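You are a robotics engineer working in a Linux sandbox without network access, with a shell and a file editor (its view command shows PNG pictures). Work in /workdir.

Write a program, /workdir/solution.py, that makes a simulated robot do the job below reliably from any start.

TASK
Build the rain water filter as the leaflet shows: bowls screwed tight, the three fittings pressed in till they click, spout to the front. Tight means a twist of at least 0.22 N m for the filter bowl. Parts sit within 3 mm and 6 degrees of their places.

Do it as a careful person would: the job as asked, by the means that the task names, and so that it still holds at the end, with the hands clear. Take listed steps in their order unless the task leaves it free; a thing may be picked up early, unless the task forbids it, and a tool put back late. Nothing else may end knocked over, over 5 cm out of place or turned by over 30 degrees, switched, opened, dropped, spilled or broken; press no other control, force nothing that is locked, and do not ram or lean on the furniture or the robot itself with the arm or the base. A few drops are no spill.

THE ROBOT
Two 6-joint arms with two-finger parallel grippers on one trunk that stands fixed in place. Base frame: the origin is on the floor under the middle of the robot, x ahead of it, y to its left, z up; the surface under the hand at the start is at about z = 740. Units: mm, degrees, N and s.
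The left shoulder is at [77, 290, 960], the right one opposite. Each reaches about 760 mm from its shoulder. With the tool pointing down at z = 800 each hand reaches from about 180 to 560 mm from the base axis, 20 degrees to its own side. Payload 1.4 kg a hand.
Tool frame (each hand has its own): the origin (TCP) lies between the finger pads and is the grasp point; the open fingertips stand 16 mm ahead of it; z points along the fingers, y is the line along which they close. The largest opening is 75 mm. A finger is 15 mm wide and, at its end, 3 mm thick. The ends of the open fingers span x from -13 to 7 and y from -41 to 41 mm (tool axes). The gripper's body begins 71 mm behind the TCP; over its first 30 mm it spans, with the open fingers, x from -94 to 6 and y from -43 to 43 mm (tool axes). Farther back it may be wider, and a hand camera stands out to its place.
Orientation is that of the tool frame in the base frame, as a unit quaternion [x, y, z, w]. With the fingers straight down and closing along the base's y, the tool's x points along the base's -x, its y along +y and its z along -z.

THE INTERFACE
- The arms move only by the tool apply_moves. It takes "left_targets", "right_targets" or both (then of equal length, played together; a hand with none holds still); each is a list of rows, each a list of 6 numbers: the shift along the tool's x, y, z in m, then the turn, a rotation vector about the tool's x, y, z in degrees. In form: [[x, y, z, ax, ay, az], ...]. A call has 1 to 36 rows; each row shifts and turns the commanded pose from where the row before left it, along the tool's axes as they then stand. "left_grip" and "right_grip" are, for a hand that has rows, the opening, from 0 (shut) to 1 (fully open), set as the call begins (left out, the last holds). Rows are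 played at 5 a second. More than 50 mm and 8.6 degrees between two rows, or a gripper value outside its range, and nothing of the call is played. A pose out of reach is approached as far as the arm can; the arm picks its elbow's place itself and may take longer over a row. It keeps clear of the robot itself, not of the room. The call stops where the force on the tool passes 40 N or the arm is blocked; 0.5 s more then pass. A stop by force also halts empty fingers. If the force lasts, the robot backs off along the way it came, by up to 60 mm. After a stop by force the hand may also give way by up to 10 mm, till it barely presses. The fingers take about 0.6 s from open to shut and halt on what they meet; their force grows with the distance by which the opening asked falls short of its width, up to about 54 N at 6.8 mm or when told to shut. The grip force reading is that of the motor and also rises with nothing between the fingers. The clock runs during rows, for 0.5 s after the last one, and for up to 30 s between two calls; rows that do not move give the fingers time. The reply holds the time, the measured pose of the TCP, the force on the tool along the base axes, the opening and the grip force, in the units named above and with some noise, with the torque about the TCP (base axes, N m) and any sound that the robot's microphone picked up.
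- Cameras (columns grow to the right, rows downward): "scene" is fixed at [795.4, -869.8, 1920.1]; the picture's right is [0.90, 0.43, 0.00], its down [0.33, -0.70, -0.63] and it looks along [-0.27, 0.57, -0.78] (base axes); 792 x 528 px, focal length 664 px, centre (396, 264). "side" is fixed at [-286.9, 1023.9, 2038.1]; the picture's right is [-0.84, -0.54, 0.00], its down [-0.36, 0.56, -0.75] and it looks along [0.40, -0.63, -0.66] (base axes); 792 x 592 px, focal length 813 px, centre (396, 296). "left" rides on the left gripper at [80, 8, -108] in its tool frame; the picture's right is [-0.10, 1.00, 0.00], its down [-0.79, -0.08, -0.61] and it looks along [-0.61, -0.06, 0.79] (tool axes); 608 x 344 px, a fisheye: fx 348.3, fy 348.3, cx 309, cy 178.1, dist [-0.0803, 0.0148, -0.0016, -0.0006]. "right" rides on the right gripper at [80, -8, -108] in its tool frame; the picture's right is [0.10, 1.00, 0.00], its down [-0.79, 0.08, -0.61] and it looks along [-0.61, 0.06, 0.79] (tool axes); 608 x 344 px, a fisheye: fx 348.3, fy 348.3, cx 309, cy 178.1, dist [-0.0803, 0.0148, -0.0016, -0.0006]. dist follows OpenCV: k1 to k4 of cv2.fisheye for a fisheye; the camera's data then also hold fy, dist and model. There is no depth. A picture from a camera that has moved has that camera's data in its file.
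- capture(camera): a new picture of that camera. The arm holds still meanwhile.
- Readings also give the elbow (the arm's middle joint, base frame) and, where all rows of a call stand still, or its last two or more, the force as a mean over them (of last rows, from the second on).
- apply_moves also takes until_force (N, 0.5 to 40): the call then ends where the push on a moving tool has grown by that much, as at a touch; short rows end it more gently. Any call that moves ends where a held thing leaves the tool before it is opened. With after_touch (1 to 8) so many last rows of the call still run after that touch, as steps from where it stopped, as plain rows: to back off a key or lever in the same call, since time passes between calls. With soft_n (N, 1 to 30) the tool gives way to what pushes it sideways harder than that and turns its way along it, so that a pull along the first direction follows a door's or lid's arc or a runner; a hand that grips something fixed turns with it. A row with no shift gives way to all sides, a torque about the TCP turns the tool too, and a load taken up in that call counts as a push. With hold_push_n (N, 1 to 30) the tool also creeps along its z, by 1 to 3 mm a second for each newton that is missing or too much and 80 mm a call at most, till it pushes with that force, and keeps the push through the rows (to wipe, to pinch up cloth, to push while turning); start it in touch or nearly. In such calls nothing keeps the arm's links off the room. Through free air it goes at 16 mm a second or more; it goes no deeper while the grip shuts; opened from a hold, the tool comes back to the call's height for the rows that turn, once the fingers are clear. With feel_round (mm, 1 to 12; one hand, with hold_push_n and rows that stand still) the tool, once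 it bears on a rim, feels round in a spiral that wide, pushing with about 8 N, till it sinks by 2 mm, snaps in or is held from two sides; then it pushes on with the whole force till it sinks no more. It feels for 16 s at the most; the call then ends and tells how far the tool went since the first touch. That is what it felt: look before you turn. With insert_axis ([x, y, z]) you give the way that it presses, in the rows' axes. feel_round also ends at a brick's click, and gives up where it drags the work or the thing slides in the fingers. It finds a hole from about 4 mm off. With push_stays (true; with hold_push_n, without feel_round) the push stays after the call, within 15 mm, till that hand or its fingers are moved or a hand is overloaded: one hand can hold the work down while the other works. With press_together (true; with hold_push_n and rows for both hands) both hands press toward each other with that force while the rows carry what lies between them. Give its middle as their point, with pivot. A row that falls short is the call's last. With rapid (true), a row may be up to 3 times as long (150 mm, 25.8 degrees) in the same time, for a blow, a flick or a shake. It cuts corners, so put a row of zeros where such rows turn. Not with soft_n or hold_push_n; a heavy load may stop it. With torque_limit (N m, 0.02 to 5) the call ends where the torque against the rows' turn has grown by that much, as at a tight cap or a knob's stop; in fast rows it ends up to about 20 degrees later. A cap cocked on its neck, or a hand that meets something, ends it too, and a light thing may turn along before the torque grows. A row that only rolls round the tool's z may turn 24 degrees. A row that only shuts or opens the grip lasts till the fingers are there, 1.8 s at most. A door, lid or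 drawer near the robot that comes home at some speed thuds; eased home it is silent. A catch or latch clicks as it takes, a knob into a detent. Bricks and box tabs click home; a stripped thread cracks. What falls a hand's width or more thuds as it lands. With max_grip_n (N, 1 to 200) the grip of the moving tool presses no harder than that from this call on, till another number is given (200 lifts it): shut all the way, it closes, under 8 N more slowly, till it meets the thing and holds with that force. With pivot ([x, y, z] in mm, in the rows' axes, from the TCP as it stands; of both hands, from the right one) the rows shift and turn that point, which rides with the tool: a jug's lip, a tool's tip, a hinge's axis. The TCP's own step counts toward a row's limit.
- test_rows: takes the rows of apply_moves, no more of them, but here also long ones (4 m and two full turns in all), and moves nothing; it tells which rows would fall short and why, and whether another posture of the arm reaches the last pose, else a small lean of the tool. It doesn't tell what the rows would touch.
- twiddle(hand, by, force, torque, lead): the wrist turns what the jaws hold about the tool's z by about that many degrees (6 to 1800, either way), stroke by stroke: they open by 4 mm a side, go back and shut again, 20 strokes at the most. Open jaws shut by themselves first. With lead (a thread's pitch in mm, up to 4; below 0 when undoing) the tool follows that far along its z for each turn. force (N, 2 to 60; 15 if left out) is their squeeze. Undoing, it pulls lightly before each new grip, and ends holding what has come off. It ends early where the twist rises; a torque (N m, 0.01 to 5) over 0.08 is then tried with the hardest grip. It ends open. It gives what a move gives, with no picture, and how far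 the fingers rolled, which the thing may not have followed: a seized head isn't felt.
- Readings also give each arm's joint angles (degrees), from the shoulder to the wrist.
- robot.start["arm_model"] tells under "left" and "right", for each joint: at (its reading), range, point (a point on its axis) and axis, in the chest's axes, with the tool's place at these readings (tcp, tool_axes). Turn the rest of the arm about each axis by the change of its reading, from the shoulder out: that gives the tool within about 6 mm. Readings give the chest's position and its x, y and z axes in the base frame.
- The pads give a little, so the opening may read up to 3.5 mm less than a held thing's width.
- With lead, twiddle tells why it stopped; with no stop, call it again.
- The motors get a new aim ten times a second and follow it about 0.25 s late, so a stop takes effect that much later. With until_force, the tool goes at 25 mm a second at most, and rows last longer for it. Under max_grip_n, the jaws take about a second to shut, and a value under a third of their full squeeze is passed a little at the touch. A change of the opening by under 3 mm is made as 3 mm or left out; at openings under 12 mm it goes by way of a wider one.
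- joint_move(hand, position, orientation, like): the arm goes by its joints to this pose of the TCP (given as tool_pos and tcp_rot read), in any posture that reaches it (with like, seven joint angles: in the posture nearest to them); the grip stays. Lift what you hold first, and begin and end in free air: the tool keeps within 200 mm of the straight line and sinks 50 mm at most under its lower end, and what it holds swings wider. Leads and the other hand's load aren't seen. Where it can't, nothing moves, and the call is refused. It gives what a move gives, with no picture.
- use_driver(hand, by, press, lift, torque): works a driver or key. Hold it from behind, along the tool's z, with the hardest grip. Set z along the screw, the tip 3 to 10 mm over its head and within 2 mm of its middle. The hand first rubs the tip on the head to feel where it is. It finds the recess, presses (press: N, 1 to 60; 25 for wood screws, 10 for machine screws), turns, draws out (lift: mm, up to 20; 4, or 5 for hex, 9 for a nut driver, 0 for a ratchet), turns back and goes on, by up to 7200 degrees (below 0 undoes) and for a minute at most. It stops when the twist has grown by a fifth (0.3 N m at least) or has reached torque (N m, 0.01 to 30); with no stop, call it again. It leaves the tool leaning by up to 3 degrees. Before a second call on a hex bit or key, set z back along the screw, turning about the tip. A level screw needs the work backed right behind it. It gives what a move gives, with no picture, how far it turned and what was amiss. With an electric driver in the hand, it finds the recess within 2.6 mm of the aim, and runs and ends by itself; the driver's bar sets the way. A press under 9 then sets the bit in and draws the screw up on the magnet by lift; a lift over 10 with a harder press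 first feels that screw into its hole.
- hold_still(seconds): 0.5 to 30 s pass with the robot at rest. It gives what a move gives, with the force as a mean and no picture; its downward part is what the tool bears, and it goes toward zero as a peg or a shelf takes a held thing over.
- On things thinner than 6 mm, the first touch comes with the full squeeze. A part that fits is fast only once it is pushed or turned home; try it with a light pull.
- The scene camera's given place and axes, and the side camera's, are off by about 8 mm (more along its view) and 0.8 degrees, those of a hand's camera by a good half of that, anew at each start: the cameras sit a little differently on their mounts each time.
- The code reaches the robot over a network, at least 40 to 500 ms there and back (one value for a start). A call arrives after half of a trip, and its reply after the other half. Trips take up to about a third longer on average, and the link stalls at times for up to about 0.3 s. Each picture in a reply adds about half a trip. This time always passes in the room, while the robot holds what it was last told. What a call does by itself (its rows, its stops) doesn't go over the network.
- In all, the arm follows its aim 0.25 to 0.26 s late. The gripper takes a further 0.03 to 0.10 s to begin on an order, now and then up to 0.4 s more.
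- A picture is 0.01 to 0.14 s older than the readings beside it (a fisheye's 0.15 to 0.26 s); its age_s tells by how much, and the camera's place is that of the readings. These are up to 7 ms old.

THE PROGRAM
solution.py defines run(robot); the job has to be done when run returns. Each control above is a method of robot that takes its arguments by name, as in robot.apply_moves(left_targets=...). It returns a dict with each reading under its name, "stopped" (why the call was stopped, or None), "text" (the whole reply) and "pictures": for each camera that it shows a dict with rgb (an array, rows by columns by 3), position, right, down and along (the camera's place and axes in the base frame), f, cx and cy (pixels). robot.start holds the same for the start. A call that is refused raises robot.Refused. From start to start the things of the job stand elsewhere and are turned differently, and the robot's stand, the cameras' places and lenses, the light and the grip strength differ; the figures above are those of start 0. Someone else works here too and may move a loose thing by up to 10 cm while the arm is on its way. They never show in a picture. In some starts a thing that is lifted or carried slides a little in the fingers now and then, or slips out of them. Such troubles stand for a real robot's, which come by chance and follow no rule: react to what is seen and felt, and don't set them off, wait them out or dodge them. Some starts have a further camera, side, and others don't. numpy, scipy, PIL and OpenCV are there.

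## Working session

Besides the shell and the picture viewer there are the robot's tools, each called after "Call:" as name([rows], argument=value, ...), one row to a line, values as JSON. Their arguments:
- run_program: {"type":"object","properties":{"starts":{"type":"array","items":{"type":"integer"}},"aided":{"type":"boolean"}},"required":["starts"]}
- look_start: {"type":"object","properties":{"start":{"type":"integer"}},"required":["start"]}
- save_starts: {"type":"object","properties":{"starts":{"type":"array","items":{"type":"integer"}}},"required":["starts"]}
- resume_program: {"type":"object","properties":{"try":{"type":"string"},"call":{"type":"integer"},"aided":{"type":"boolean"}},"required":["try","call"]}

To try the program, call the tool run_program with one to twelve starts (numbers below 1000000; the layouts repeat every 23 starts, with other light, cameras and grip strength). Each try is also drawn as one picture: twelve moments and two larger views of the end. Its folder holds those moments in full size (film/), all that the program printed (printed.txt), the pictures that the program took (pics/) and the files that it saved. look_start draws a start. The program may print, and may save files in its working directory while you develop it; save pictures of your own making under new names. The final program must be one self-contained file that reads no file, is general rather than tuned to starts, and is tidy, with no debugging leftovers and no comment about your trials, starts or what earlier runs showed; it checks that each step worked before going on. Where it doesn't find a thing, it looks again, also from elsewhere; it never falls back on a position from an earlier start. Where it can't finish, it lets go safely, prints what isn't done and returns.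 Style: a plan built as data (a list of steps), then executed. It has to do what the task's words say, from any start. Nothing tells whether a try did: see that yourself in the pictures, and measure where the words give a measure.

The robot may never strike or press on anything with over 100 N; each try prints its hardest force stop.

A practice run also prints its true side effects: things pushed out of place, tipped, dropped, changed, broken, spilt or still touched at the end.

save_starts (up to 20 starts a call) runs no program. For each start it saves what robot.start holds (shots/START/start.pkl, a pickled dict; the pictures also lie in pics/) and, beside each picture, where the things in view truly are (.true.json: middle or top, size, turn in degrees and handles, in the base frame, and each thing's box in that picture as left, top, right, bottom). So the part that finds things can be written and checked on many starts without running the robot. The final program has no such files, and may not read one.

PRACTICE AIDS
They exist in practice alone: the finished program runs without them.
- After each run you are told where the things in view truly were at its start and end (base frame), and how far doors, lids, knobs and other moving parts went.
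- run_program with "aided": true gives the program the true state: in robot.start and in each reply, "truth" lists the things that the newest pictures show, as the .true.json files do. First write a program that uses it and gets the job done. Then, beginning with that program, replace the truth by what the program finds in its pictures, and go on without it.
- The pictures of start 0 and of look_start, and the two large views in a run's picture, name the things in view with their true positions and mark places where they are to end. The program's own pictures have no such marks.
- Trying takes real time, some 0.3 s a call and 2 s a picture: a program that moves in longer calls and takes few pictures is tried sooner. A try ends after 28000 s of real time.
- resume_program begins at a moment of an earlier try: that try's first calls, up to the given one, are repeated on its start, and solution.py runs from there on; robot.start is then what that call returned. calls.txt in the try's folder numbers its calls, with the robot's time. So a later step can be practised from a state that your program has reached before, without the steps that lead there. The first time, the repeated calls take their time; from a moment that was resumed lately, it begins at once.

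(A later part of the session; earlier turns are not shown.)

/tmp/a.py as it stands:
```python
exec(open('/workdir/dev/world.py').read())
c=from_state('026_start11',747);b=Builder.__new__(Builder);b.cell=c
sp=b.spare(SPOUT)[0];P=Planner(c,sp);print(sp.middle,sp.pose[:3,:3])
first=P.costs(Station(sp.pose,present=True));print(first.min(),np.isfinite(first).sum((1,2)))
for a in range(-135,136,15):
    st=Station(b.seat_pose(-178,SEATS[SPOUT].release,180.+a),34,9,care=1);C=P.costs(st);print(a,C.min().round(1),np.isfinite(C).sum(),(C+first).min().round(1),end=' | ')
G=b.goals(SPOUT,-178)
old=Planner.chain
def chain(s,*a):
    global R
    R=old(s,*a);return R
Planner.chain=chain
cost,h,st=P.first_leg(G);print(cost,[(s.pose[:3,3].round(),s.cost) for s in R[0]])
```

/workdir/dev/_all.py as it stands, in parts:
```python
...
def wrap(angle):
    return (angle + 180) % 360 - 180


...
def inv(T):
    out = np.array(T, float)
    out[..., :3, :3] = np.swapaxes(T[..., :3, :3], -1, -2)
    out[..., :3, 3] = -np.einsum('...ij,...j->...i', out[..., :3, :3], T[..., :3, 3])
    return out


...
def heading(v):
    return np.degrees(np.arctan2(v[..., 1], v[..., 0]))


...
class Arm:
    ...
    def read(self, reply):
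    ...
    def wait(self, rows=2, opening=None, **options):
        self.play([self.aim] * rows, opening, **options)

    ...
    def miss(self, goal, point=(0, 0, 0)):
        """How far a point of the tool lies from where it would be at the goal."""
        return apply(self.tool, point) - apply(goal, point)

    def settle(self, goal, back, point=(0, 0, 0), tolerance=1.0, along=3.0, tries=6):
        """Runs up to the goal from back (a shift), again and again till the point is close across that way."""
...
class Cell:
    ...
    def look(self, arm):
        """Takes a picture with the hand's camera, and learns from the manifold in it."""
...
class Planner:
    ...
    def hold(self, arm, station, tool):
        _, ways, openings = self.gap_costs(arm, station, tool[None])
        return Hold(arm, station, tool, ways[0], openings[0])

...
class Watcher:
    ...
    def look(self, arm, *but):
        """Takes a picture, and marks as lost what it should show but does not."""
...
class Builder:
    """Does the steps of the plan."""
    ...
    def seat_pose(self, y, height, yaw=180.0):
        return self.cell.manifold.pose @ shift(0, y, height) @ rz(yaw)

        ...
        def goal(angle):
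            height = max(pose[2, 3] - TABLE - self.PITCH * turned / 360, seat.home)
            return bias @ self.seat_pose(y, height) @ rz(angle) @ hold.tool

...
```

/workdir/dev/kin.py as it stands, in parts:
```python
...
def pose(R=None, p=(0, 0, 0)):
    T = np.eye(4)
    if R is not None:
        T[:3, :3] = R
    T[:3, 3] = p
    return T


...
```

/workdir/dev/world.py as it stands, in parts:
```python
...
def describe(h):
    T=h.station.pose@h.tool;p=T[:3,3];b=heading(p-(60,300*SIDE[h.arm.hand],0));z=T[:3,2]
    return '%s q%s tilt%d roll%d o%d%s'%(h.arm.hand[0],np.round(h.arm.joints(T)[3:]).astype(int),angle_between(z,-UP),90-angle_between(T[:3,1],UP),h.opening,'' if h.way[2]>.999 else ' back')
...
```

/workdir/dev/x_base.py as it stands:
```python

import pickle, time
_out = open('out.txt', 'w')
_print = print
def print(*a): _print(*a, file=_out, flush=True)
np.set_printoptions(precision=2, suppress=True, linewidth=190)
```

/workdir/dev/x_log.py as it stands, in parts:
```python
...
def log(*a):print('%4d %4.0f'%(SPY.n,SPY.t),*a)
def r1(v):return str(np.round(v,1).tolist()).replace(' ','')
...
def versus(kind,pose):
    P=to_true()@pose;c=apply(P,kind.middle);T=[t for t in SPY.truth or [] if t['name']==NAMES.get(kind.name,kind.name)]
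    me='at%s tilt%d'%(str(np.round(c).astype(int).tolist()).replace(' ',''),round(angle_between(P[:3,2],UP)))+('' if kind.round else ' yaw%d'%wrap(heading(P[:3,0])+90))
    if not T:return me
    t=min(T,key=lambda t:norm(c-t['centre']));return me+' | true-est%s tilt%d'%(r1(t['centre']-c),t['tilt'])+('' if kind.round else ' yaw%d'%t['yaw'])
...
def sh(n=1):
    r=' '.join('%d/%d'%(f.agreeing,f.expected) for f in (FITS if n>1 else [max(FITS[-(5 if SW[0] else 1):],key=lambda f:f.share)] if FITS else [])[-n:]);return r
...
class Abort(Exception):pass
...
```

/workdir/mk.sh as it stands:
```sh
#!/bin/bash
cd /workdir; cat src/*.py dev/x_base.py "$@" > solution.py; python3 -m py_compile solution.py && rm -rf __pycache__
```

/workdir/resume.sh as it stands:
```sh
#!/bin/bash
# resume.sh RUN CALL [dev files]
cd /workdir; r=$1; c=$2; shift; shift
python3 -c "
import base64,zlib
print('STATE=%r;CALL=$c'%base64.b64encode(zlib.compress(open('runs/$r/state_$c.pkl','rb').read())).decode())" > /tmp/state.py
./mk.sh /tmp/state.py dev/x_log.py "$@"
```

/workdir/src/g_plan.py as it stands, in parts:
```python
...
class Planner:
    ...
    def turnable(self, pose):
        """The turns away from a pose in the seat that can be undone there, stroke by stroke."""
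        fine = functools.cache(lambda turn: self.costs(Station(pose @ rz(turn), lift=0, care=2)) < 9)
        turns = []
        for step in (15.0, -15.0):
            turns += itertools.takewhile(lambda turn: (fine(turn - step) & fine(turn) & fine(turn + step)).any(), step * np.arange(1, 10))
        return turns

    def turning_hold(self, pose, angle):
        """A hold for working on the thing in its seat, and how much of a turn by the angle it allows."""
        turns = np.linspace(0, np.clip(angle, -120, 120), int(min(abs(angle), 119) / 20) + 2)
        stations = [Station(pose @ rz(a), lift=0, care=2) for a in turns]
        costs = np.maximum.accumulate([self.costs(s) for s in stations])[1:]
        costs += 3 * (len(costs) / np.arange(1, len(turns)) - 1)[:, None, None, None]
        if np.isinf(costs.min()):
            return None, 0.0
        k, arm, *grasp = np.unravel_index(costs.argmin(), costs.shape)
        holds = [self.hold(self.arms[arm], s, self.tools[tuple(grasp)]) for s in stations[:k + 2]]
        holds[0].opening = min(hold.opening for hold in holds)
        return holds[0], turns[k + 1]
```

```bash
cd /workdir; export OMP_NUM_THREADS=1 OPENBLAS_NUM_THREADS=1; python3 - <<'E'
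def sub(f,a,b):
    s=open(f).read(); assert s.count(a)==1,(f,a,s.count(a)); open(f,'w').write(s.replace(a,b))
f='src/g_plan.py'
sub(f,"(fine(turn - step) & fine(turn) & fine(turn + step)).any(), step * np.arange(1, 10))","(fine(turn - step) & fine(turn)).any(), step * np.arange(1, 10))")
sub(f,"        turns = np.linspace(0, np.clip(angle, -120, 120), int(min(abs(angle), 119) / 20) + 2)\n",
"        angle = np.clip(angle, -120, 120)\n        turns = np.r_[0, angle - np.sign(angle) * np.arange(0, max(abs(angle) - 3, 1), 15)[::-1]]\n")
E
cat >> /tmp/a.py <<'E'
print([round(wrap(heading(g.pose[:3,0])-180)) for g in G])
for a in (-80,-75,-70,-37,-31,-25,70,75,80):
    try:h,t=P.turning_hold(b.seat_pose(-178,37,180.+a),-a);print(a,t,describe(h))
    except Exception as e:print(a,e)
E
python3 /tmp/a.py | tail -12
```

```text
0.7819098341564599 [ 13 154]
-135 1.2 127 2.3 | -120 1.1 120 2.3 | -105 1.1 94 2.4 | -90 1.1 70 2.6 | -75 1.2 47 2.3 | -60 1.9 32 6.8 | -45 1.7 22 12.6 | -30 2.3 17 12.1 | -15 1.9 36 24.9 | 0 1.7 41 inf | 15 1.7 37 inf | 30 1.5 31 inf | 45 1.3 30 inf | 60 1.3 29 inf | 75 1.1 57 2.1 | 90 15.8 1 inf | 105 5.8 3 inf | 120 4.7 10 9.5 | 135 3.3 19 inf | 7.382273875280946 [(array([ 585., -293.,  777.]), np.float64(1.25))]
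[0, 15, 30, 45, 60, 75, -15]
-80 50 r q[-49  64  -7] tilt67 roll0 o43 back
-75 45 r q[-45  59 -11] tilt67 roll0 o43 back
-70 40 r q[-41  53 -15] tilt67 roll0 o43 back
-37 7 r q[ 46  62 108] tilt30 roll0 o43 back
-31 31 r q[40 99 24] tilt22 roll0 o33
-25 25 r q[39 97 18] tilt22 roll0 o33
70 -70 r q[ 57  63 -64] tilt30 roll0 o33
75 -75 r q[ 62  62 -70] tilt30 roll0 o33
80 -65 r q[ 60  71 -58] tilt22 roll0 o33
```

```bash
cd /workdir; cat > dev/x_grip.py <<'E'
def grip(self, kind, hold, goal, force=200):
    arm = hold.arm
    self.way_out[arm] = hold
    log('  aim',versus(kind,goal@inv(hold.tool)),sh(),r1(inv(hold.tool)[:3,3]))
    arm.settle(goal, 25 * hold.way, tolerance=1.3, along=1.3)
    self.cell.look(arm);log('  before',versus(kind,goal@inv(hold.tool)),r1(arm.miss(goal)))
    arm.wait(5, 0, max_grip_n=force)
    self.cell.look(arm);log('  after %.1f'%arm.opening,versus(kind,goal@inv(hold.tool)),r1(arm.miss(goal)))
    raise Abort()
Builder.grip=grip
E
./resume.sh 026_start12 682 dev/x_grip.py
```

```text
(no output)
```

Call:
resume_program(try="runs/026_start12", call=682, aided=true)

```text
start 12: the program ran to its end; ended at 1531 s after 13 calls; force stops 0; side effects: none; picture: runs/028_start12/film.png
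truly, at the start (base frame, mm): rubber seal middle [377.0, 103.0, 759.0], turned -98.0 degrees; pleated cartridge middle [399.0, 339.0, 781.0], turned 105.0 degrees; rubber seal middle [365.0, 14.0, 759.0], turned -98.0 degrees; carbon cartridge middle [446.0, 267.0, 781.0], turned 148.0 degrees; rubber seal middle [353.0, -75.0, 759.0], turned -98.0 degrees; resin cartridge middle [553.0, 176.0, 781.0], turned 9.0 degrees; filter bowl middle [635.0, -375.0, 768.0], turned 178.0 degrees; filter bowl middle [548.0, -497.0, 768.0], turned 1.0 degrees; filter bowl middle [423.0, -426.0, 789.0], turned -81.0 degrees; hose tail middle [565.0, -135.0, 750.0], turned -8.0 degrees; pressure gauge middle [251.0, -270.0, 760.0], turned 121.0 degrees; outlet spout middle [397.0, -310.0, 748.0], turned 97.0 degrees; seal rest middle [365.0, 14.0, 748.0], turned -98.0 degrees; fittings holder middle [320.0, -260.0, 751.0], turned -90.0 degrees
truly, at the end (base frame, mm): rubber seal middle [489.0, -5.0, 775.0], turned -73.0 degrees; pleated cartridge middle [490.0, -5.0, 813.0], turned 84.0 degrees; rubber seal middle [490.0, -100.0, 775.0], turned -109.0 degrees; carbon cartridge middle [490.0, -101.0, 813.0], turned 67.0 degrees; rubber seal middle [491.0, -195.0, 775.0], turned -114.0 degrees; resin cartridge middle [489.0, -195.0, 813.0], turned -36.0 degrees; filter bowl middle [490.0, -100.0, 827.0], turned -94.0 degrees; filter bowl middle [490.0, -195.0, 827.0], turned 158.0 degrees; filter bowl middle [490.0, -5.0, 827.0], turned -90.0 degrees; hose tail middle [490.0, 107.0, 798.0], turned -171.0 degrees; pressure gauge middle [231.0, -336.0, 760.0], turned -154.0 degrees; outlet spout middle [397.0, -310.0, 748.0], turned 97.0 degrees; fittings holder middle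 [320.0, -260.0, 751.0], turned -90.0 degrees; seal rest middle [366.0, 15.0, 748.0], turned -97.0 degrees
```

```bash
cd /workdir; export OMP_NUM_THREADS=1 OPENBLAS_NUM_THREADS=1; r=$(ls runs | tail -1); grep -v "^  File\|^    " runs/$r/out.txt | cut -c1-180; python3 dev/show.py $r full 0 $(ls runs/$r | grep look_ | sed 's/[^0-9]//g' | sort -n | tail -2)
```

```text
 683 1506 == clear gauge 150.0 cpu1
 683 1506 == clear spout -178.0 cpu2
 683 1506 == place gauge 150.0 cpu2
 683 1506  take gauge l q[70,62,60,18,78,-18] tilt37 roll0 o58
 688 1522   aim at[249,-268,760] tilt0 | true-est[2.2,-1.7,0.3] tilt0 75/97 [19.1,-0.0,32.2]
 693 1529   before at[249,-268,760] tilt0 | true-est[-17.8,-67.7,0.3] tilt180 [-1.1,0.4,0.7]
 695 1531   after 0.0 at[249,-268,760] tilt0 | true-est[-17.8,-67.7,0.3] tilt180 [-1.3,2.2,-3.0]
Traceback (most recent call last):
<run_path>.Abort

 695 1531 END pics 4 cpu4
```

View /workdir/v/a.png

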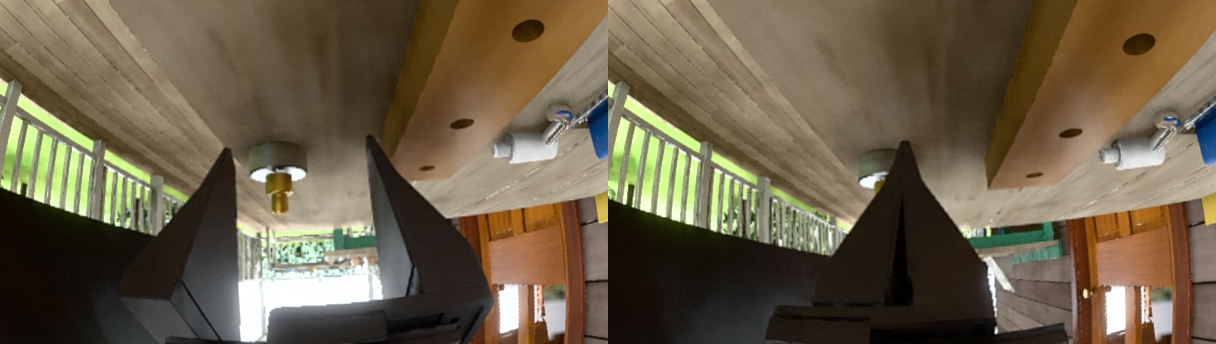

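```bash
cd /workdir; ls; wc -l src/*.py; cat mk.sh resume.sh; ls runs | tail -20
```

```text
dev
mk.sh
pics
resume.sh
runs
shots
solution.py
src
start0
v
   177 src/a_geometry.py
   157 src/b_shapes.py
   137 src/c_things.py
   344 src/d_vision.py
   155 src/dz_search.py
   178 src/e_arm.py
   267 src/f_cell.py
   219 src/g_plan.py
   551 src/h_work.py
  2185 total
#!/bin/bash
cd /workdir; cat src/*.py dev/x_base.py "$@" > solution.py; python3 -m py_compile solution.py && rm -rf __pycache__
#!/bin/bash
# resume.sh RUN CALL [dev files]
cd /workdir; r=$1; c=$2; shift; shift
python3 -c "
import base64,zlib
print('STATE=%r;CALL=$c'%base64.b64encode(zlib.compress(open('runs/$r/state_$c.pkl','rb').read())).decode())" > /tmp/state.py
./mk.sh /tmp/state.py dev/x_log.py "$@"
020_start3
020_start5
020_start7
020_start8
020_start9
021_start3
022_start9
023_start5
023_start8
023_start9
024_start9
025_start9
026_start11
026_start12
026_start14
026_start15
026_start16
026_start4
027_start12
028_start12
```

```bash
cd /workdir; cat src/h_work.py
```

```text
# ---------------------------------------------------------------- keeping track of the things

INVENTORY = [(LEAFLET, 1), (BOWL, 3), *[(kind, 1) for kind in CARTRIDGES.values()], (SEAL_REST, 1), (HOLDER, 1),
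             (SEAL, 3), (HOSE_TAIL, 1), (GAUGE, 1), (SPOUT, 1)]


class Watcher:
    """Finds the things, notices when one is no longer where it was, and finds it again."""

    def __init__(self, cell):
        self.cell = cell

    def find_manifold(self):
        cell = self.cell
        shots = [Shot(picture, stated_pose(picture), []) for picture in cell.robot.start['pictures'].values()]
        cell.unknown = [([block('dark', (200, 900), (-800, 800), (TABLE, TABLE + 110))], np.eye(4))]
        for arm, swing in itertools.product(cell.arms.values(), (25, 0, 45)):
            pose = find_manifold(shots)
            if pose is not None:
                cell.manifold = Thing(MANIFOLD, pose)
                cell.unknown = [([block('dark', (-300, 300), (-700, 700), (0, 100)),
                                  block('dark', (105, 400), (-320, 250), (0, 290))], pose)]
                return
            cell.travel(arm, np.array([swing, 0, 85, 65, 90, 0.0]))
            pictures = [cell.robot.capture(camera=name)['pictures'][name] for name in (arm.hand, 'scene')]
            shots = [Shot(picture, stated_pose(picture), []) for picture in pictures] + shots[:4]
        raise Trouble('the manifold is nowhere to be seen')

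    def sweep(self, calibrate=False):
        """Pictures of the whole table."""
        cell, shots = self.cell, []
        points = cell.table_points()
        wanted = np.full(len(points), 2)
        for arm in cell.arms.values():
            new = cell.calibrate(arm) if calibrate else self.views(apply(cell.manifold.pose, (0, 0, DECK)), 400, 1, arm)
            for shot in new[:3:2]:
                wanted -= shot.sees(points, 22) & (norm(points - shot.pose[:3, 3]) < 520)
            shots += new + list(cell.sweep(arm, points, wanted, new[0]))
        for shot in shots:
            shot.pose = shot.arm.calibration.camera(shot.q, shot.sighting)
        return shots

    def whole_table(self, shots):
        centre = self.cell.manifold.pose[:2, 3]
        return Search(shots, centre - (330, 640), centre + (390, 640))

    def survey(self):
        """Finds everything; returns the cartridge that the label of each neck asks for."""
        cell = self.cell
        self.find_manifold()
        for arm in cell.arms.values():
            arm.calibration.learn_mount(Shot(cell.robot.start['pictures'][arm.hand], None, arm.tints), arm.opening)
        shots = self.sweep(calibrate=True)
        labels = self.read_labels(shots)
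        for _ in range(3):
            search, missing = self.whole_table(shots), []
            for kind, count in INVENTORY:
                count -= sum(thing.kind is kind for thing in cell.things)
                fits = search.find(kind, cell.scenery(), count) if count else []
                cell.things += [Thing(kind, kind.tidy(fit.pose)) for fit in fits]
                missing += [kind] * (count - len(fits))
            if not missing:
                break
            shots = self.sweep()
        if any(kind in SEATS for kind in missing):
            raise Trouble('not found: ' + ', '.join(kind.name for kind in missing))
        cell.unknown = [(cell.unknown[0][0][1:], cell.manifold.pose)] if LEAFLET in missing else []
        return labels

    def read_labels(self, shots):
        points = apply(self.cell.manifold.pose, [(-42, y + LABEL_OFFSET, LABEL_HEIGHT) for y in NECKS])
        seen = np.array([shot.sees(points) & (shot.pose[2, 3] - TABLE < 1.5 * (points[:, 0] - shot.pose[0, 3])) for shot in shots])
        shares = {colour: (np.array([pick(shot.map(colour), shot.pixels(points)) for shot in shots]) * seen).sum(0) / (seen.sum(0) + 1)
                  for colour in CARTRIDGES}
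        order = max(itertools.permutations(CARTRIDGES), key=lambda order: sum(shares[c][k] for k, c in enumerate(order)))
        return {y: CARTRIDGES[colour] for y, colour in zip(NECKS, order)}

    def look(self, arm, *but):
        """Takes a picture, and marks as lost what it should show but does not."""
        shot = self.cell.look(arm)
        camera = inv(shot.pose)
        for thing in self.cell.standing(self.cell.manifold, *but):
            distance = norm(apply(camera, thing.middle))
            if thing.seat is None and distance < 380 and shot.sees(apply(thing.pose, thing.kind.skin)).mean() > 0.75:
                scenery = self.cell.scenery(thing) + arm.load()
                fit = fit_thing(thing.kind, thing.pose, level_spread(thing.kind, thing.pose, 3, 2, 1, 3), [shot], scenery, (5, 2.5))
                thing.lost = fit.expected > 25 and fit.share < (0.08 if thing.faint else 0.15)
        return shot

    def views(self, point, distance, count, arm=None, start=0, across=(0, 0, 0)):
        """Pictures of a place from different sides, by the given arm or else the nearer one, rather across a direction."""
        cell, shots, used = self.cell, [], []
        arms = sorted(cell.arms.values(), key=lambda a: (a is not arm, -SIDE[a.hand] * point[1]))
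        sides = np.roll([(-40, 40), (35, 50), (0, 75), (0, 25), (-70, 55), (70, 35)], -start, 0)
        for arm in arms:
            angles = sides + (cell.bearing(arm, point), 0)
            along = np.abs((rz(angles[:, 0]) @ ry(angles[:, 1]))[:, :3, 0] @ across) > 0.65
            for azimuth, depression in angles[np.argsort(along, kind='stable')]:
                posture = cell.viewpoint(arm, point, azimuth, depression, distance) if len(shots) < count else None
                if posture is not None and all(np.abs(posture - q).max() > 10 for q in used):
                    cell.travel(arm, posture)
                    shots.append(cell.look(arm))
                    used.append(posture)
        if not shots:
            raise Trouble('a place cannot be looked at')
        return shots

    def refit(self, thing, shots, sideways=3.0, upward=2.0, lean=2.0):
        """Takes the thing's pose from the pictures, or marks it as lost; tells whether they show it."""
        kind = thing.kind
        swivels = (0, 14, -14, 28, -28) if kind is SPOUT and thing.pose[2, 2] > 0.9 else (0,)
        fit = max((fit_thing(kind, pose, level_spread(kind, pose, sideways, upward, lean, 6), shots, self.cell.scenery(thing))
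                   for pose in thing.pose @ rz(np.array(swivels, float))), key=lambda fit: fit.share)
        thing.lost = not thing.shows_in(fit)
        if not thing.lost:
            thing.pose = kind.tidy(fit.pose)
        return not thing.lost

    def seek(self, thing):
        """Looks for a lost thing, first round where it was and then everywhere."""
        kind, middle, was = thing.kind, thing.middle, thing.pose
        rests = list(kind.rests)
        if abs(apply(inv(self.cell.manifold.pose), middle)[0]) < 140 and kind in SEATS:
            rests += [(turned, on, heights) for turned, raised, heights in kind.rests if not raised
                      for on in ((DECK, NECK_TOP) if kind in (SEAL, BOWL) and turned is UPRIGHT else (DECK,))]
        shots = []
        for attempt in range(3):
            if attempt < 2:
                shots += self.views(middle, 230 + 100 * attempt, 3, start=3 * attempt)
            search = Search(shots, middle[:2] - 190, middle[:2] + 190) if attempt < 2 else self.whole_table(self.sweep())
            for fit in search.find(kind, self.cell.scenery(), 1, rests, lean=6, hints=[was]):
                thing.pose, thing.lost = kind.tidy(fit.pose), False
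                thing.faint = norm(thing.middle - middle) < 4
                if norm(thing.middle - middle) < 50 or self.refit(thing, self.views(thing.middle, 190, 2), lean=4):
                    return
                thing.pose = was
        thing.missed += 1
        if kind not in SEATS:
            thing.lost = False
            return
        if thing.missed > 1:
            self.cell.things.remove(thing)
        raise Trouble(f'the {kind.name} is nowhere to be seen')

    def catch_up(self):
        for thing in list(self.cell.things):
            if thing.lost:
                self.seek(thing)


# ---------------------------------------------------------------- handling the things

HOPS = [np.zeros(3)] + [apply(rz(angle), (radius, 0, 0)) for radius, angles in
                        ((2.0, (0, 180, 60, 240, 120, 300)), (3.8, (0, 180, 30, 210, 330, 150, 60, 240, 300, 120, 90, 270)))
                        for angle in np.array(angles, float)]


class Builder:
    """Does the steps of the plan."""
    PITCH = 3.0

    def __init__(self, robot):
        self.cell = Cell(robot)
        self.watcher = Watcher(self.cell)
        self.way_out = {}

    def seat_pose(self, y, height, yaw=180.0):
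        return self.cell.manifold.pose @ shift(0, y, height) @ rz(yaw)

    def goals(self, kind, y):
        """The ways of setting a part into its seat; the spout may face anywhere that it can be turned back from."""
        seat, turns = SEATS[kind], [0.0]
        if not kind.round:
            spout = next(t for t in self.cell.things if t.kind is kind)
            turns += Planner(self.cell, spout).turnable(self.seat_pose(y, seat.release))
        return [Station(self.seat_pose(y, seat.release, 180.0 + turn), seat.clear - seat.release, seat.rim - seat.release,
                        abs(turn) / 60, care=1) for turn in turns]

    def seated(self, kind, y):
        return next((t for t in self.cell.things if t.kind is kind and t.seat == y), None)

    def spare(self, kind):
        things = [t for t in self.cell.things if t.kind is kind and t.seat is None]
        if not things:
            raise Trouble(f'no {kind.name} is at hand')
        return things

    def sits(self, thing, y):
        seat = SEATS[thing.kind]
        x, dy, z = apply(inv(self.seat_pose(y, 0)), thing.pose[:3, 3])
        lowest = seat.loose if thing.kind is BOWL and not thing.threaded else seat.home
        return (not thing.lost and math.hypot(x, dy) < 3.5 and lowest - 4.5 < z < seat.loose + 4.5
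                and angle_between(thing.pose[:3, 2], UP) < (6 if thing.kind is SEAL else 10))

    # -- grasping and letting go

    def approach(self, thing, hold, pose):
        """Takes the open hand to the thing's side and returns a picture from there."""
        cell, arm = self.cell, hold.arm
        cell.travel(arm, arm.joints(shift(HOVER * hold.way) @ pose @ hold.tool), hold.opening)
        shot = self.watcher.look(arm, thing)
        if any(other.lost and norm(other.middle - thing.middle) < 220 for other in cell.things):
            raise Trouble(f'something has moved near the {thing.kind.name}')
        return shot

    def grip(self, kind, hold, goal, force=200):
        arm = hold.arm
        self.way_out[arm] = hold
        arm.settle(goal, 25 * hold.way, tolerance=1.3, along=1.3)
        arm.wait(5, 0, max_grip_n=force)
        if not max(0.3 * kind.width, kind.width - 5.5) < arm.opening < kind.width + 2.5:
            raise Trouble(f'the fingers have not got the {kind.name}')

    def let_go(self, kind, hold):
        arm = hold.arm
        arm.relax()
        arm.wait(3, kind.width + 9)
        arm.held = None
        arm.wait(2, hold.opening)
        arm.withdraw(HOVER * hold.way)
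        self.way_out.pop(arm, None)

    def take(self, thing, hold):
        arm, kind = hold.arm, thing.kind
        shots = self.watcher.views(thing.middle, 145 + kind.radius, 1, arm, across=thing.pose[:3, 2]) if kind is not SEAL else []
        shots.append(self.approach(thing, hold, thing.pose))
        if not self.watcher.refit(thing, shots, 2.5, 1.2):
            raise Trouble(f'the {kind.name} is not where it was')
        spin = heading((inv(thing.pose) @ hold.station.pose)[:3, 0]) if kind.round else 0.0
        thing_pose = thing.pose @ rz(spin)
        pose = shots[-1].bias @ thing_pose
        thing.lost, thing.seat = True, None
        tips = apply(thing_pose @ hold.tool, finger_sections(kind.width)[:, 0].reshape(-1, 3))
        rise = np.clip(min(TABLE + 1.5, thing.middle[2] - 4.5) - tips[:, 2].min(), 0, 4)
        self.grip(kind, hold, shift(0, 0, rise) @ pose @ hold.tool)
        x, _, z, _, turn, _ = untwist(inv(arm.tool) @ pose @ hold.tool)
        thing.lost, arm.held, arm.grasp = False, thing, twist((x, 0, z, 0, turn, 0)) @ inv(hold.tool)
        arm.width = arm.opening
        arm.withdraw(hold.station.lift * UP)
        del self.way_out[arm]

    def check_hand(self, arm):
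        """Looks at how the thing lies in the hand; returns the picture."""
        kind = arm.held.kind
        if arm.opening < arm.width - min(4, 0.5 * arm.width):
            raise Trouble(f'the {kind.name} has slipped out of the hand')
        shot = self.watcher.look(arm)
        tool, roll = shot.pose @ inv(arm.calibration.mount()), 5 if kind is SEAL else 1
        pose = tool @ arm.grasp

        def fit_from(start, far, turn, radii):
            spread = spread_about(start, tool, far, 0.4, far, roll, turn, roll)
            return fit_thing(kind, start, spread, [shot], self.cell.scenery(), radii, slack=0.2)

        def likelier(fit, other, factor):
            return other if other.agreeing > factor * fit.agreeing + 5 and other.share > fit.share else fit

        end_on = abs(unit(pose[:3, 3] - shot.pose[:3, 3]) @ pose[:3, 2]) > 0.9
        turn, wide = 0.5 if end_on else 2, (9, 6, 4, 2.5, 1.5)
        fit = likelier(fit_from(pose, 1.3, turn, (3, 2, 1.5)), fit_from(pose, 4, turn, wide), 1.15)
        if fit.share < 0.3:
            ways = (pose[:3, 2], tool[:3, 2])
            slid = [shift(far * way) @ pose for way in ways for far in (-22, -11, 11, 22)]
            slid += [tool @ ry(angle) @ arm.grasp for angle in (-32.0, -16.0, 0.0, 16.0, 32.0)]
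            fit = likelier(fit, max((fit_from(start, 3, 6, wide) for start in slid), key=lambda other: other.share), 1.5)
        if fit.share > 0.2:
            arm.grasp = inv(tool) @ fit.pose
        return shot

    def lower(self, arm, station, goal):
        """Sets the held thing down; where it stands on the rim of its hole, tries beside that spot."""
        foot, heights = arm.grasp[:3, 3], []
        if station.lift > 60:
            arm.settle(shift(0, 0, station.lift - 12) @ goal, 12 * UP, foot, 1.5)
            arm.glide(shift(0, 0, 20) @ goal, 5)

        def attempt(hop):
            at = shift(hop) @ goal
            arm.settle(shift(0, 0, station.entry + 5) @ at, 15 * UP, foot, 0.7 if station.care == 1 else 1.5, 2)
            arm.glide(shift(0, 0, -2) @ at, 2.5)
            if station.entry:
                arm.push(3, foot, arm.q)
            return arm.miss(at, foot)[2]

        for hop in HOPS:
            heights.append(attempt(hop))
            if not station.entry or heights[-1] < max(0.5 * station.entry, min(max(heights), station.entry + 2) - 3.5):
                return
        raise Trouble(f'the {arm.held.kind.name} does not go into its hole')

    def put(self, arm, *choices):
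        """Puts the held thing on the best of the first stations that allow it, else aside; returns the station."""
        thing = arm.held
        planner = Planner(self.cell, thing)
        for _ in range(3):
            hold = next(filter(None, (planner.landing(arm, stations) for stations in choices)), None)
            hold = hold or planner.landing(arm, planner.waysides()) or planner.landing(arm, planner.makeshifts(arm))
            if not hold:
                raise Trouble(f'there is no place for the {thing.kind.name}')
            tool, grasp = hold.station.pose @ hold.tool, arm.grasp
            self.cell.travel(arm, arm.joints(shift(0, 0, hold.station.lift) @ tool))
            shot = self.check_hand(arm)
            if alike(thing.kind, grasp, arm.grasp, 3, 5):
                break
        self.way_out[arm] = hold
        self.lower(arm, hold.station, shot.bias @ tool @ grasp @ inv(arm.grasp))
        thing.pose = tool @ grasp
        self.let_go(thing.kind, hold)
        return hold.station

    def confirm(self, arm, thing, pose, sideways=3.0, upward=1.0):
        """Looks whether the thing is near the pose, and looks for it if not."""
        thing.pose = pose
        if not self.watcher.refit(thing, [self.watcher.look(arm, thing)], sideways, upward):
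            self.watcher.seek(thing)

    def recover(self):
        """Gets the hands free and empty after a step has failed."""
        for arm in self.cell.arms.values():
            hold = self.way_out.pop(arm, None)
            arm.wait(2)
            if arm.held and arm.opening < arm.width - min(4, 0.5 * arm.width):
                arm.held.pose = shift(*arm.tool[:2, 3], TABLE)
                arm.held.lost, arm.held = True, None
            if hold and not arm.held:
                arm.relax()
                arm.wait(3, hold.opening)
            if hold or not arm.synced:
                rise = hold.way * HOVER if hold and not arm.held else UP * (hold.station.lift if hold else 30)
                with contextlib.suppress(Trouble):
                    arm.withdraw(rise)
            if arm.held:
                thing = arm.held
                self.put(arm)
                self.confirm(arm, thing, thing.pose)

    def abandon(self, arm):
        """Lowers the held thing straight down till it touches something, and lets go there."""
        with contextlib.suppress(Trouble):
            arm.withdraw((TABLE - 3 - apply(arm.tool @ arm.grasp, arm.held.kind.corners)[:, 2].min()) * UP, 4, until_force=8)
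        arm.wait(4, arm.held.kind.width + 15)
        arm.held = None
        arm.withdraw(HOVER * UP)

    # -- the steps

    def clear(self, kind, y):
        """Moves a fitting aside while that can be done, if the bowls would bar the way to it."""
        self.watcher.catch_up()
        thing = self.spare(kind)[0]
        bowls = [(BOWL.pieces, self.seat_pose(neck, SEATS[BOWL].home)) for neck in NECKS]
        planner = Planner(self.cell, thing, bowls)
        now, later = (planner.costs(Station(thing.pose, present=present)).min() for present in (True, False))
        if later > now + 3:
            _, hold, station = planner.first_leg(self.goals(kind, y), direct=False)
            if hold:
                self.take(thing, hold)
                self.put(hold.arm, [station])
                self.confirm(hold.arm, thing, thing.pose)

    def carry(self, things, y):
        """Takes the handiest of some like things to the seat, or to a place on the way there."""
        kind = things[0].kind
        goals, seat = self.goals(kind, y), SEATS[kind]
        legs = [(*Planner(self.cell, thing).first_leg(goals), thing) for thing in things]
        _, hold, station, thing = min(legs, key=lambda leg: leg[0])
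        if not hold:
            raise Trouble(f'there is no grasp for the {kind.name}')
        self.take(thing, hold)
        if self.put(hold.arm, [station], goals) in goals:
            self.confirm(hold.arm, thing, shift(0, 0, seat.loose - seat.release) @ thing.pose, 0.8, 2)
        else:
            self.confirm(hold.arm, thing, thing.pose)

    def place(self, kind, y):
        """Brings a part of the kind to its seat."""
        for _ in range(7):
            self.watcher.catch_up()
            for thing in self.cell.things:
                if thing.kind is kind and thing.seat in (None, y) and not thing.fast:
                    thing.seat = y if self.sits(thing, y) else None
            if self.seated(kind, y):
                return
            spare = self.spare(kind)
            self.carry([t for t in spare if norm(t.middle[:2] - self.seat_pose(y, 0)[:2, 3]) < 55] or spare, y)
        raise Trouble(f'the {kind.name} does not sit in its place')

    def swing(self, arm, goal, start, end, force=0.0):
        """Turns the hand about a seat's axis; goal gives the tool's pose for an angle."""
        angles = np.linspace(start, end, int(abs(end - start) / 6) + 2)[1:]
        extra = arm.bend_for(-force * UP, arm.tool[:3, 3])
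        aims = arm.aims_for(arm.joints(np.array([goal(a) for a in angles])), extra)
        arm.play(aims + aims[-1:] * 2)
        return abs(arm.torque[2])

    def screw(self, kind, y):
        """Turns a bowl down its thread and tightens it."""
        thing, seat = self.seated(kind, y), SEATS[kind]
        hold, stroke = Planner(self.cell, thing).turning_hold(self.seat_pose(y, seat.home), -360)
        if not hold:
            raise Trouble('there is no grasp for turning the bowl')
        arm, pose = hold.arm, self.seat_pose(y, thing.pose[2, 3] - TABLE)
        bias, turned = self.approach(thing, hold, pose).bias, 0.0

        def goal(angle):
            height = max(pose[2, 3] - TABLE - self.PITCH * turned / 360, seat.home)
            return bias @ self.seat_pose(y, height) @ rz(angle) @ hold.tool

        thing.lost, thing.threaded, twist_felt = True, True, 0.0
        self.grip(kind, hold, goal(0), 30)
        while twist_felt < 0.45 and turned < 1500:
            angles = np.linspace(0, stroke, int(abs(stroke) / 35) + 2)
            for start, end in zip(angles, angles[1:]):
                twist_felt, turned = self.swing(arm, goal, start, end, 2.5), turned + start - end
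                if twist_felt > 0.45:
                    break
            arm.relax()
            arm.wait(3, hold.opening)
            self.swing(arm, goal, end, 0)
            arm.wait(5, 0, max_grip_n=30 if twist_felt < 0.45 else 200)
        for angle in np.arange(0, max(stroke, -30), -1.5):
            twist_felt = self.swing(arm, goal, angle, angle - 1.5)
            if twist_felt > 0.8:
                break
        self.let_go(kind, hold)
        thing.pose, thing.lost = self.seat_pose(y, seat.home), False
        if twist_felt < 0.55 or turned < 360 * (seat.loose - seat.home) / self.PITCH - 200:
            self.watcher.refit(thing, self.watcher.views(thing.middle, 220, 2, start=3), 1, 5)
        thing.fast = twist_felt > 0.55 and self.sits(thing, y) and thing.pose[2, 3] < TABLE + seat.home + 3
        if not thing.fast:
            thing.threaded = twist_felt > 0.45
            raise Trouble('the bowl is not screwed home')

    def astray(self, thing):
        """The turn that brings a thing in its port to the front without passing the bowls."""
        return 0.0 if thing.kind.round else (90 - heading((inv(self.cell.manifold.pose) @ thing.pose)[:3, 0])) % 360 - 270

    def swivel(self, arm, thing, goal, turn):
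        """Turns the spout in the hand till the pictures show it facing the front; tells whether they do."""
        start, y = 0.0, thing.seat
        for _ in range(5):
            self.swing(arm, goal, start, turn, 1.5)
            thing.pose = self.seat_pose(y, SEATS[SPOUT].home + 2, 180 - self.astray(thing) + turn - start)
            if not self.watcher.refit(thing, [self.cell.look(arm)], 0.8, 1.2):
                return False
            start, turn = turn, turn + self.astray(thing)
            if not 1.5 < abs(turn - start) < 20:
                break
        return abs(turn - start) < 2.5

    def press(self, kind, y):
        """Turns a fitting the right way round in its port and presses it in."""
        thing, seat, part = self.seated(kind, y), SEATS[kind], BARB if kind is HOSE_TAIL else kind
        for _ in range(4):
            wanted = self.astray(thing)
            pose = self.seat_pose(y, np.clip(thing.pose[2, 3] - TABLE, seat.home + 1, seat.loose + 1), 180 - wanted)
            hold, turn = Planner(self.cell, thing, part=part).turning_hold(pose, wanted)
            if not hold:
                self.carry([thing], y)
                break
            arm = hold.arm
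            pose = self.approach(thing, hold, pose).bias @ pose
            thing.lost = True
            self.grip(part, hold, pose @ hold.tool)
            ready = kind.round or self.swivel(arm, thing, lambda angle: pose @ rz(angle) @ hold.tool, turn)
            thing.fast = ready and self.click(arm, inv(hold.tool)[:3, 3])
            self.let_go(part, hold)
            if thing.fast:
                thing.pose, thing.lost = self.seat_pose(y, seat.home), False
                return
            self.watcher.seek(thing)
            if ready or not self.sits(thing, y):
                break
        raise Trouble(f'the {kind.name} has not clicked home')

    def click(self, arm, foot):
        """Presses harder and harder till the fitting in the hand clicks."""
        arm.sounds, posture = '', arm.q
        for force in (6, 12, 17, 22, 26, 30):
            with contextlib.suppress(Trouble):
                arm.push(force, foot, posture)
            if 'snap' in arm.sounds or 'click' in arm.sounds:
                return True
        return False


# ---------------------------------------------------------------- the plan

@dataclass
class Step:
    words: str
    kind: Kind
    y: float
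    actions: tuple
    needed: bool = True


def make_plan(cell, labels):
    """The leaflet's stages in their order; within a stage the steps' order is free."""
    def necks(*kinds):
        side = np.mean([apply(inv(cell.manifold.pose), t.middle)[1] for t in cell.things if t.kind in kinds])
        return sorted(NECKS, key=lambda y: -abs(y - side))

    fittings = [(kind, PORTS[kind.name]) for kind in (HOSE_TAIL, GAUGE, SPOUT)]
    return [[Step(f'the {kind.name} laid within reach', kind, y, ('clear',), False) for kind, y in fittings],
            [Step(f'the seal on neck {NECKS.index(y) + 1}', SEAL, y, ('place',)) for y in necks(SEAL)],
            [Step(f'the {labels[y].name} in its neck', labels[y], y, ('place',)) for y in necks(*labels.values())],
            [Step(f'the bowl screwed on neck {NECKS.index(y) + 1}', BOWL, y, ('place', 'screw')) for y in necks(BOWL)],
            [Step(f'the {kind.name} pressed in', kind, y, ('place', 'press')) for kind, y in fittings]]


def attempt(action, *arguments):
    """Tells whether the action went through."""
    try:
        action(*arguments)
    except (Trouble, ArithmeticError, LookupError, ValueError) as trouble:
        print(f'Trouble: {trouble}.')
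        return False
    return True


def execute(builder, plan):
    """Does the plan's stages as far as that goes; returns the steps that are left."""
    for k, stage in enumerate(plan):
        waiting = list(stage)
        for step in [step for _ in range(2) for step in stage for _ in range(3)]:
            if step in waiting:
                if all(attempt(getattr(builder, action), step.kind, step.y) for action in step.actions):
                    waiting.remove(step)
                elif not any(attempt(builder.recover) for _ in range(3)):
                    return [step for step in sum(plan[k + 1:], waiting) if step.needed]
        if any(step.needed for step in waiting):
            return sum(plan[k + 1:], waiting)
    return []


def build(builder):
    left = execute(builder, make_plan(builder.cell, builder.watcher.survey()))
    print('Not done: ' + '; '.join(step.words for step in left) + '.' if left else 'The filter is built.')


def run(robot):
    builder = Builder(robot)
    if not attempt(build, builder):
        print('Not done: the whole filter.')
    for arm in builder.cell.arms.values():
        if arm.held:
            attempt(builder.abandon, arm)
        attempt(builder.cell.park, arm)
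```

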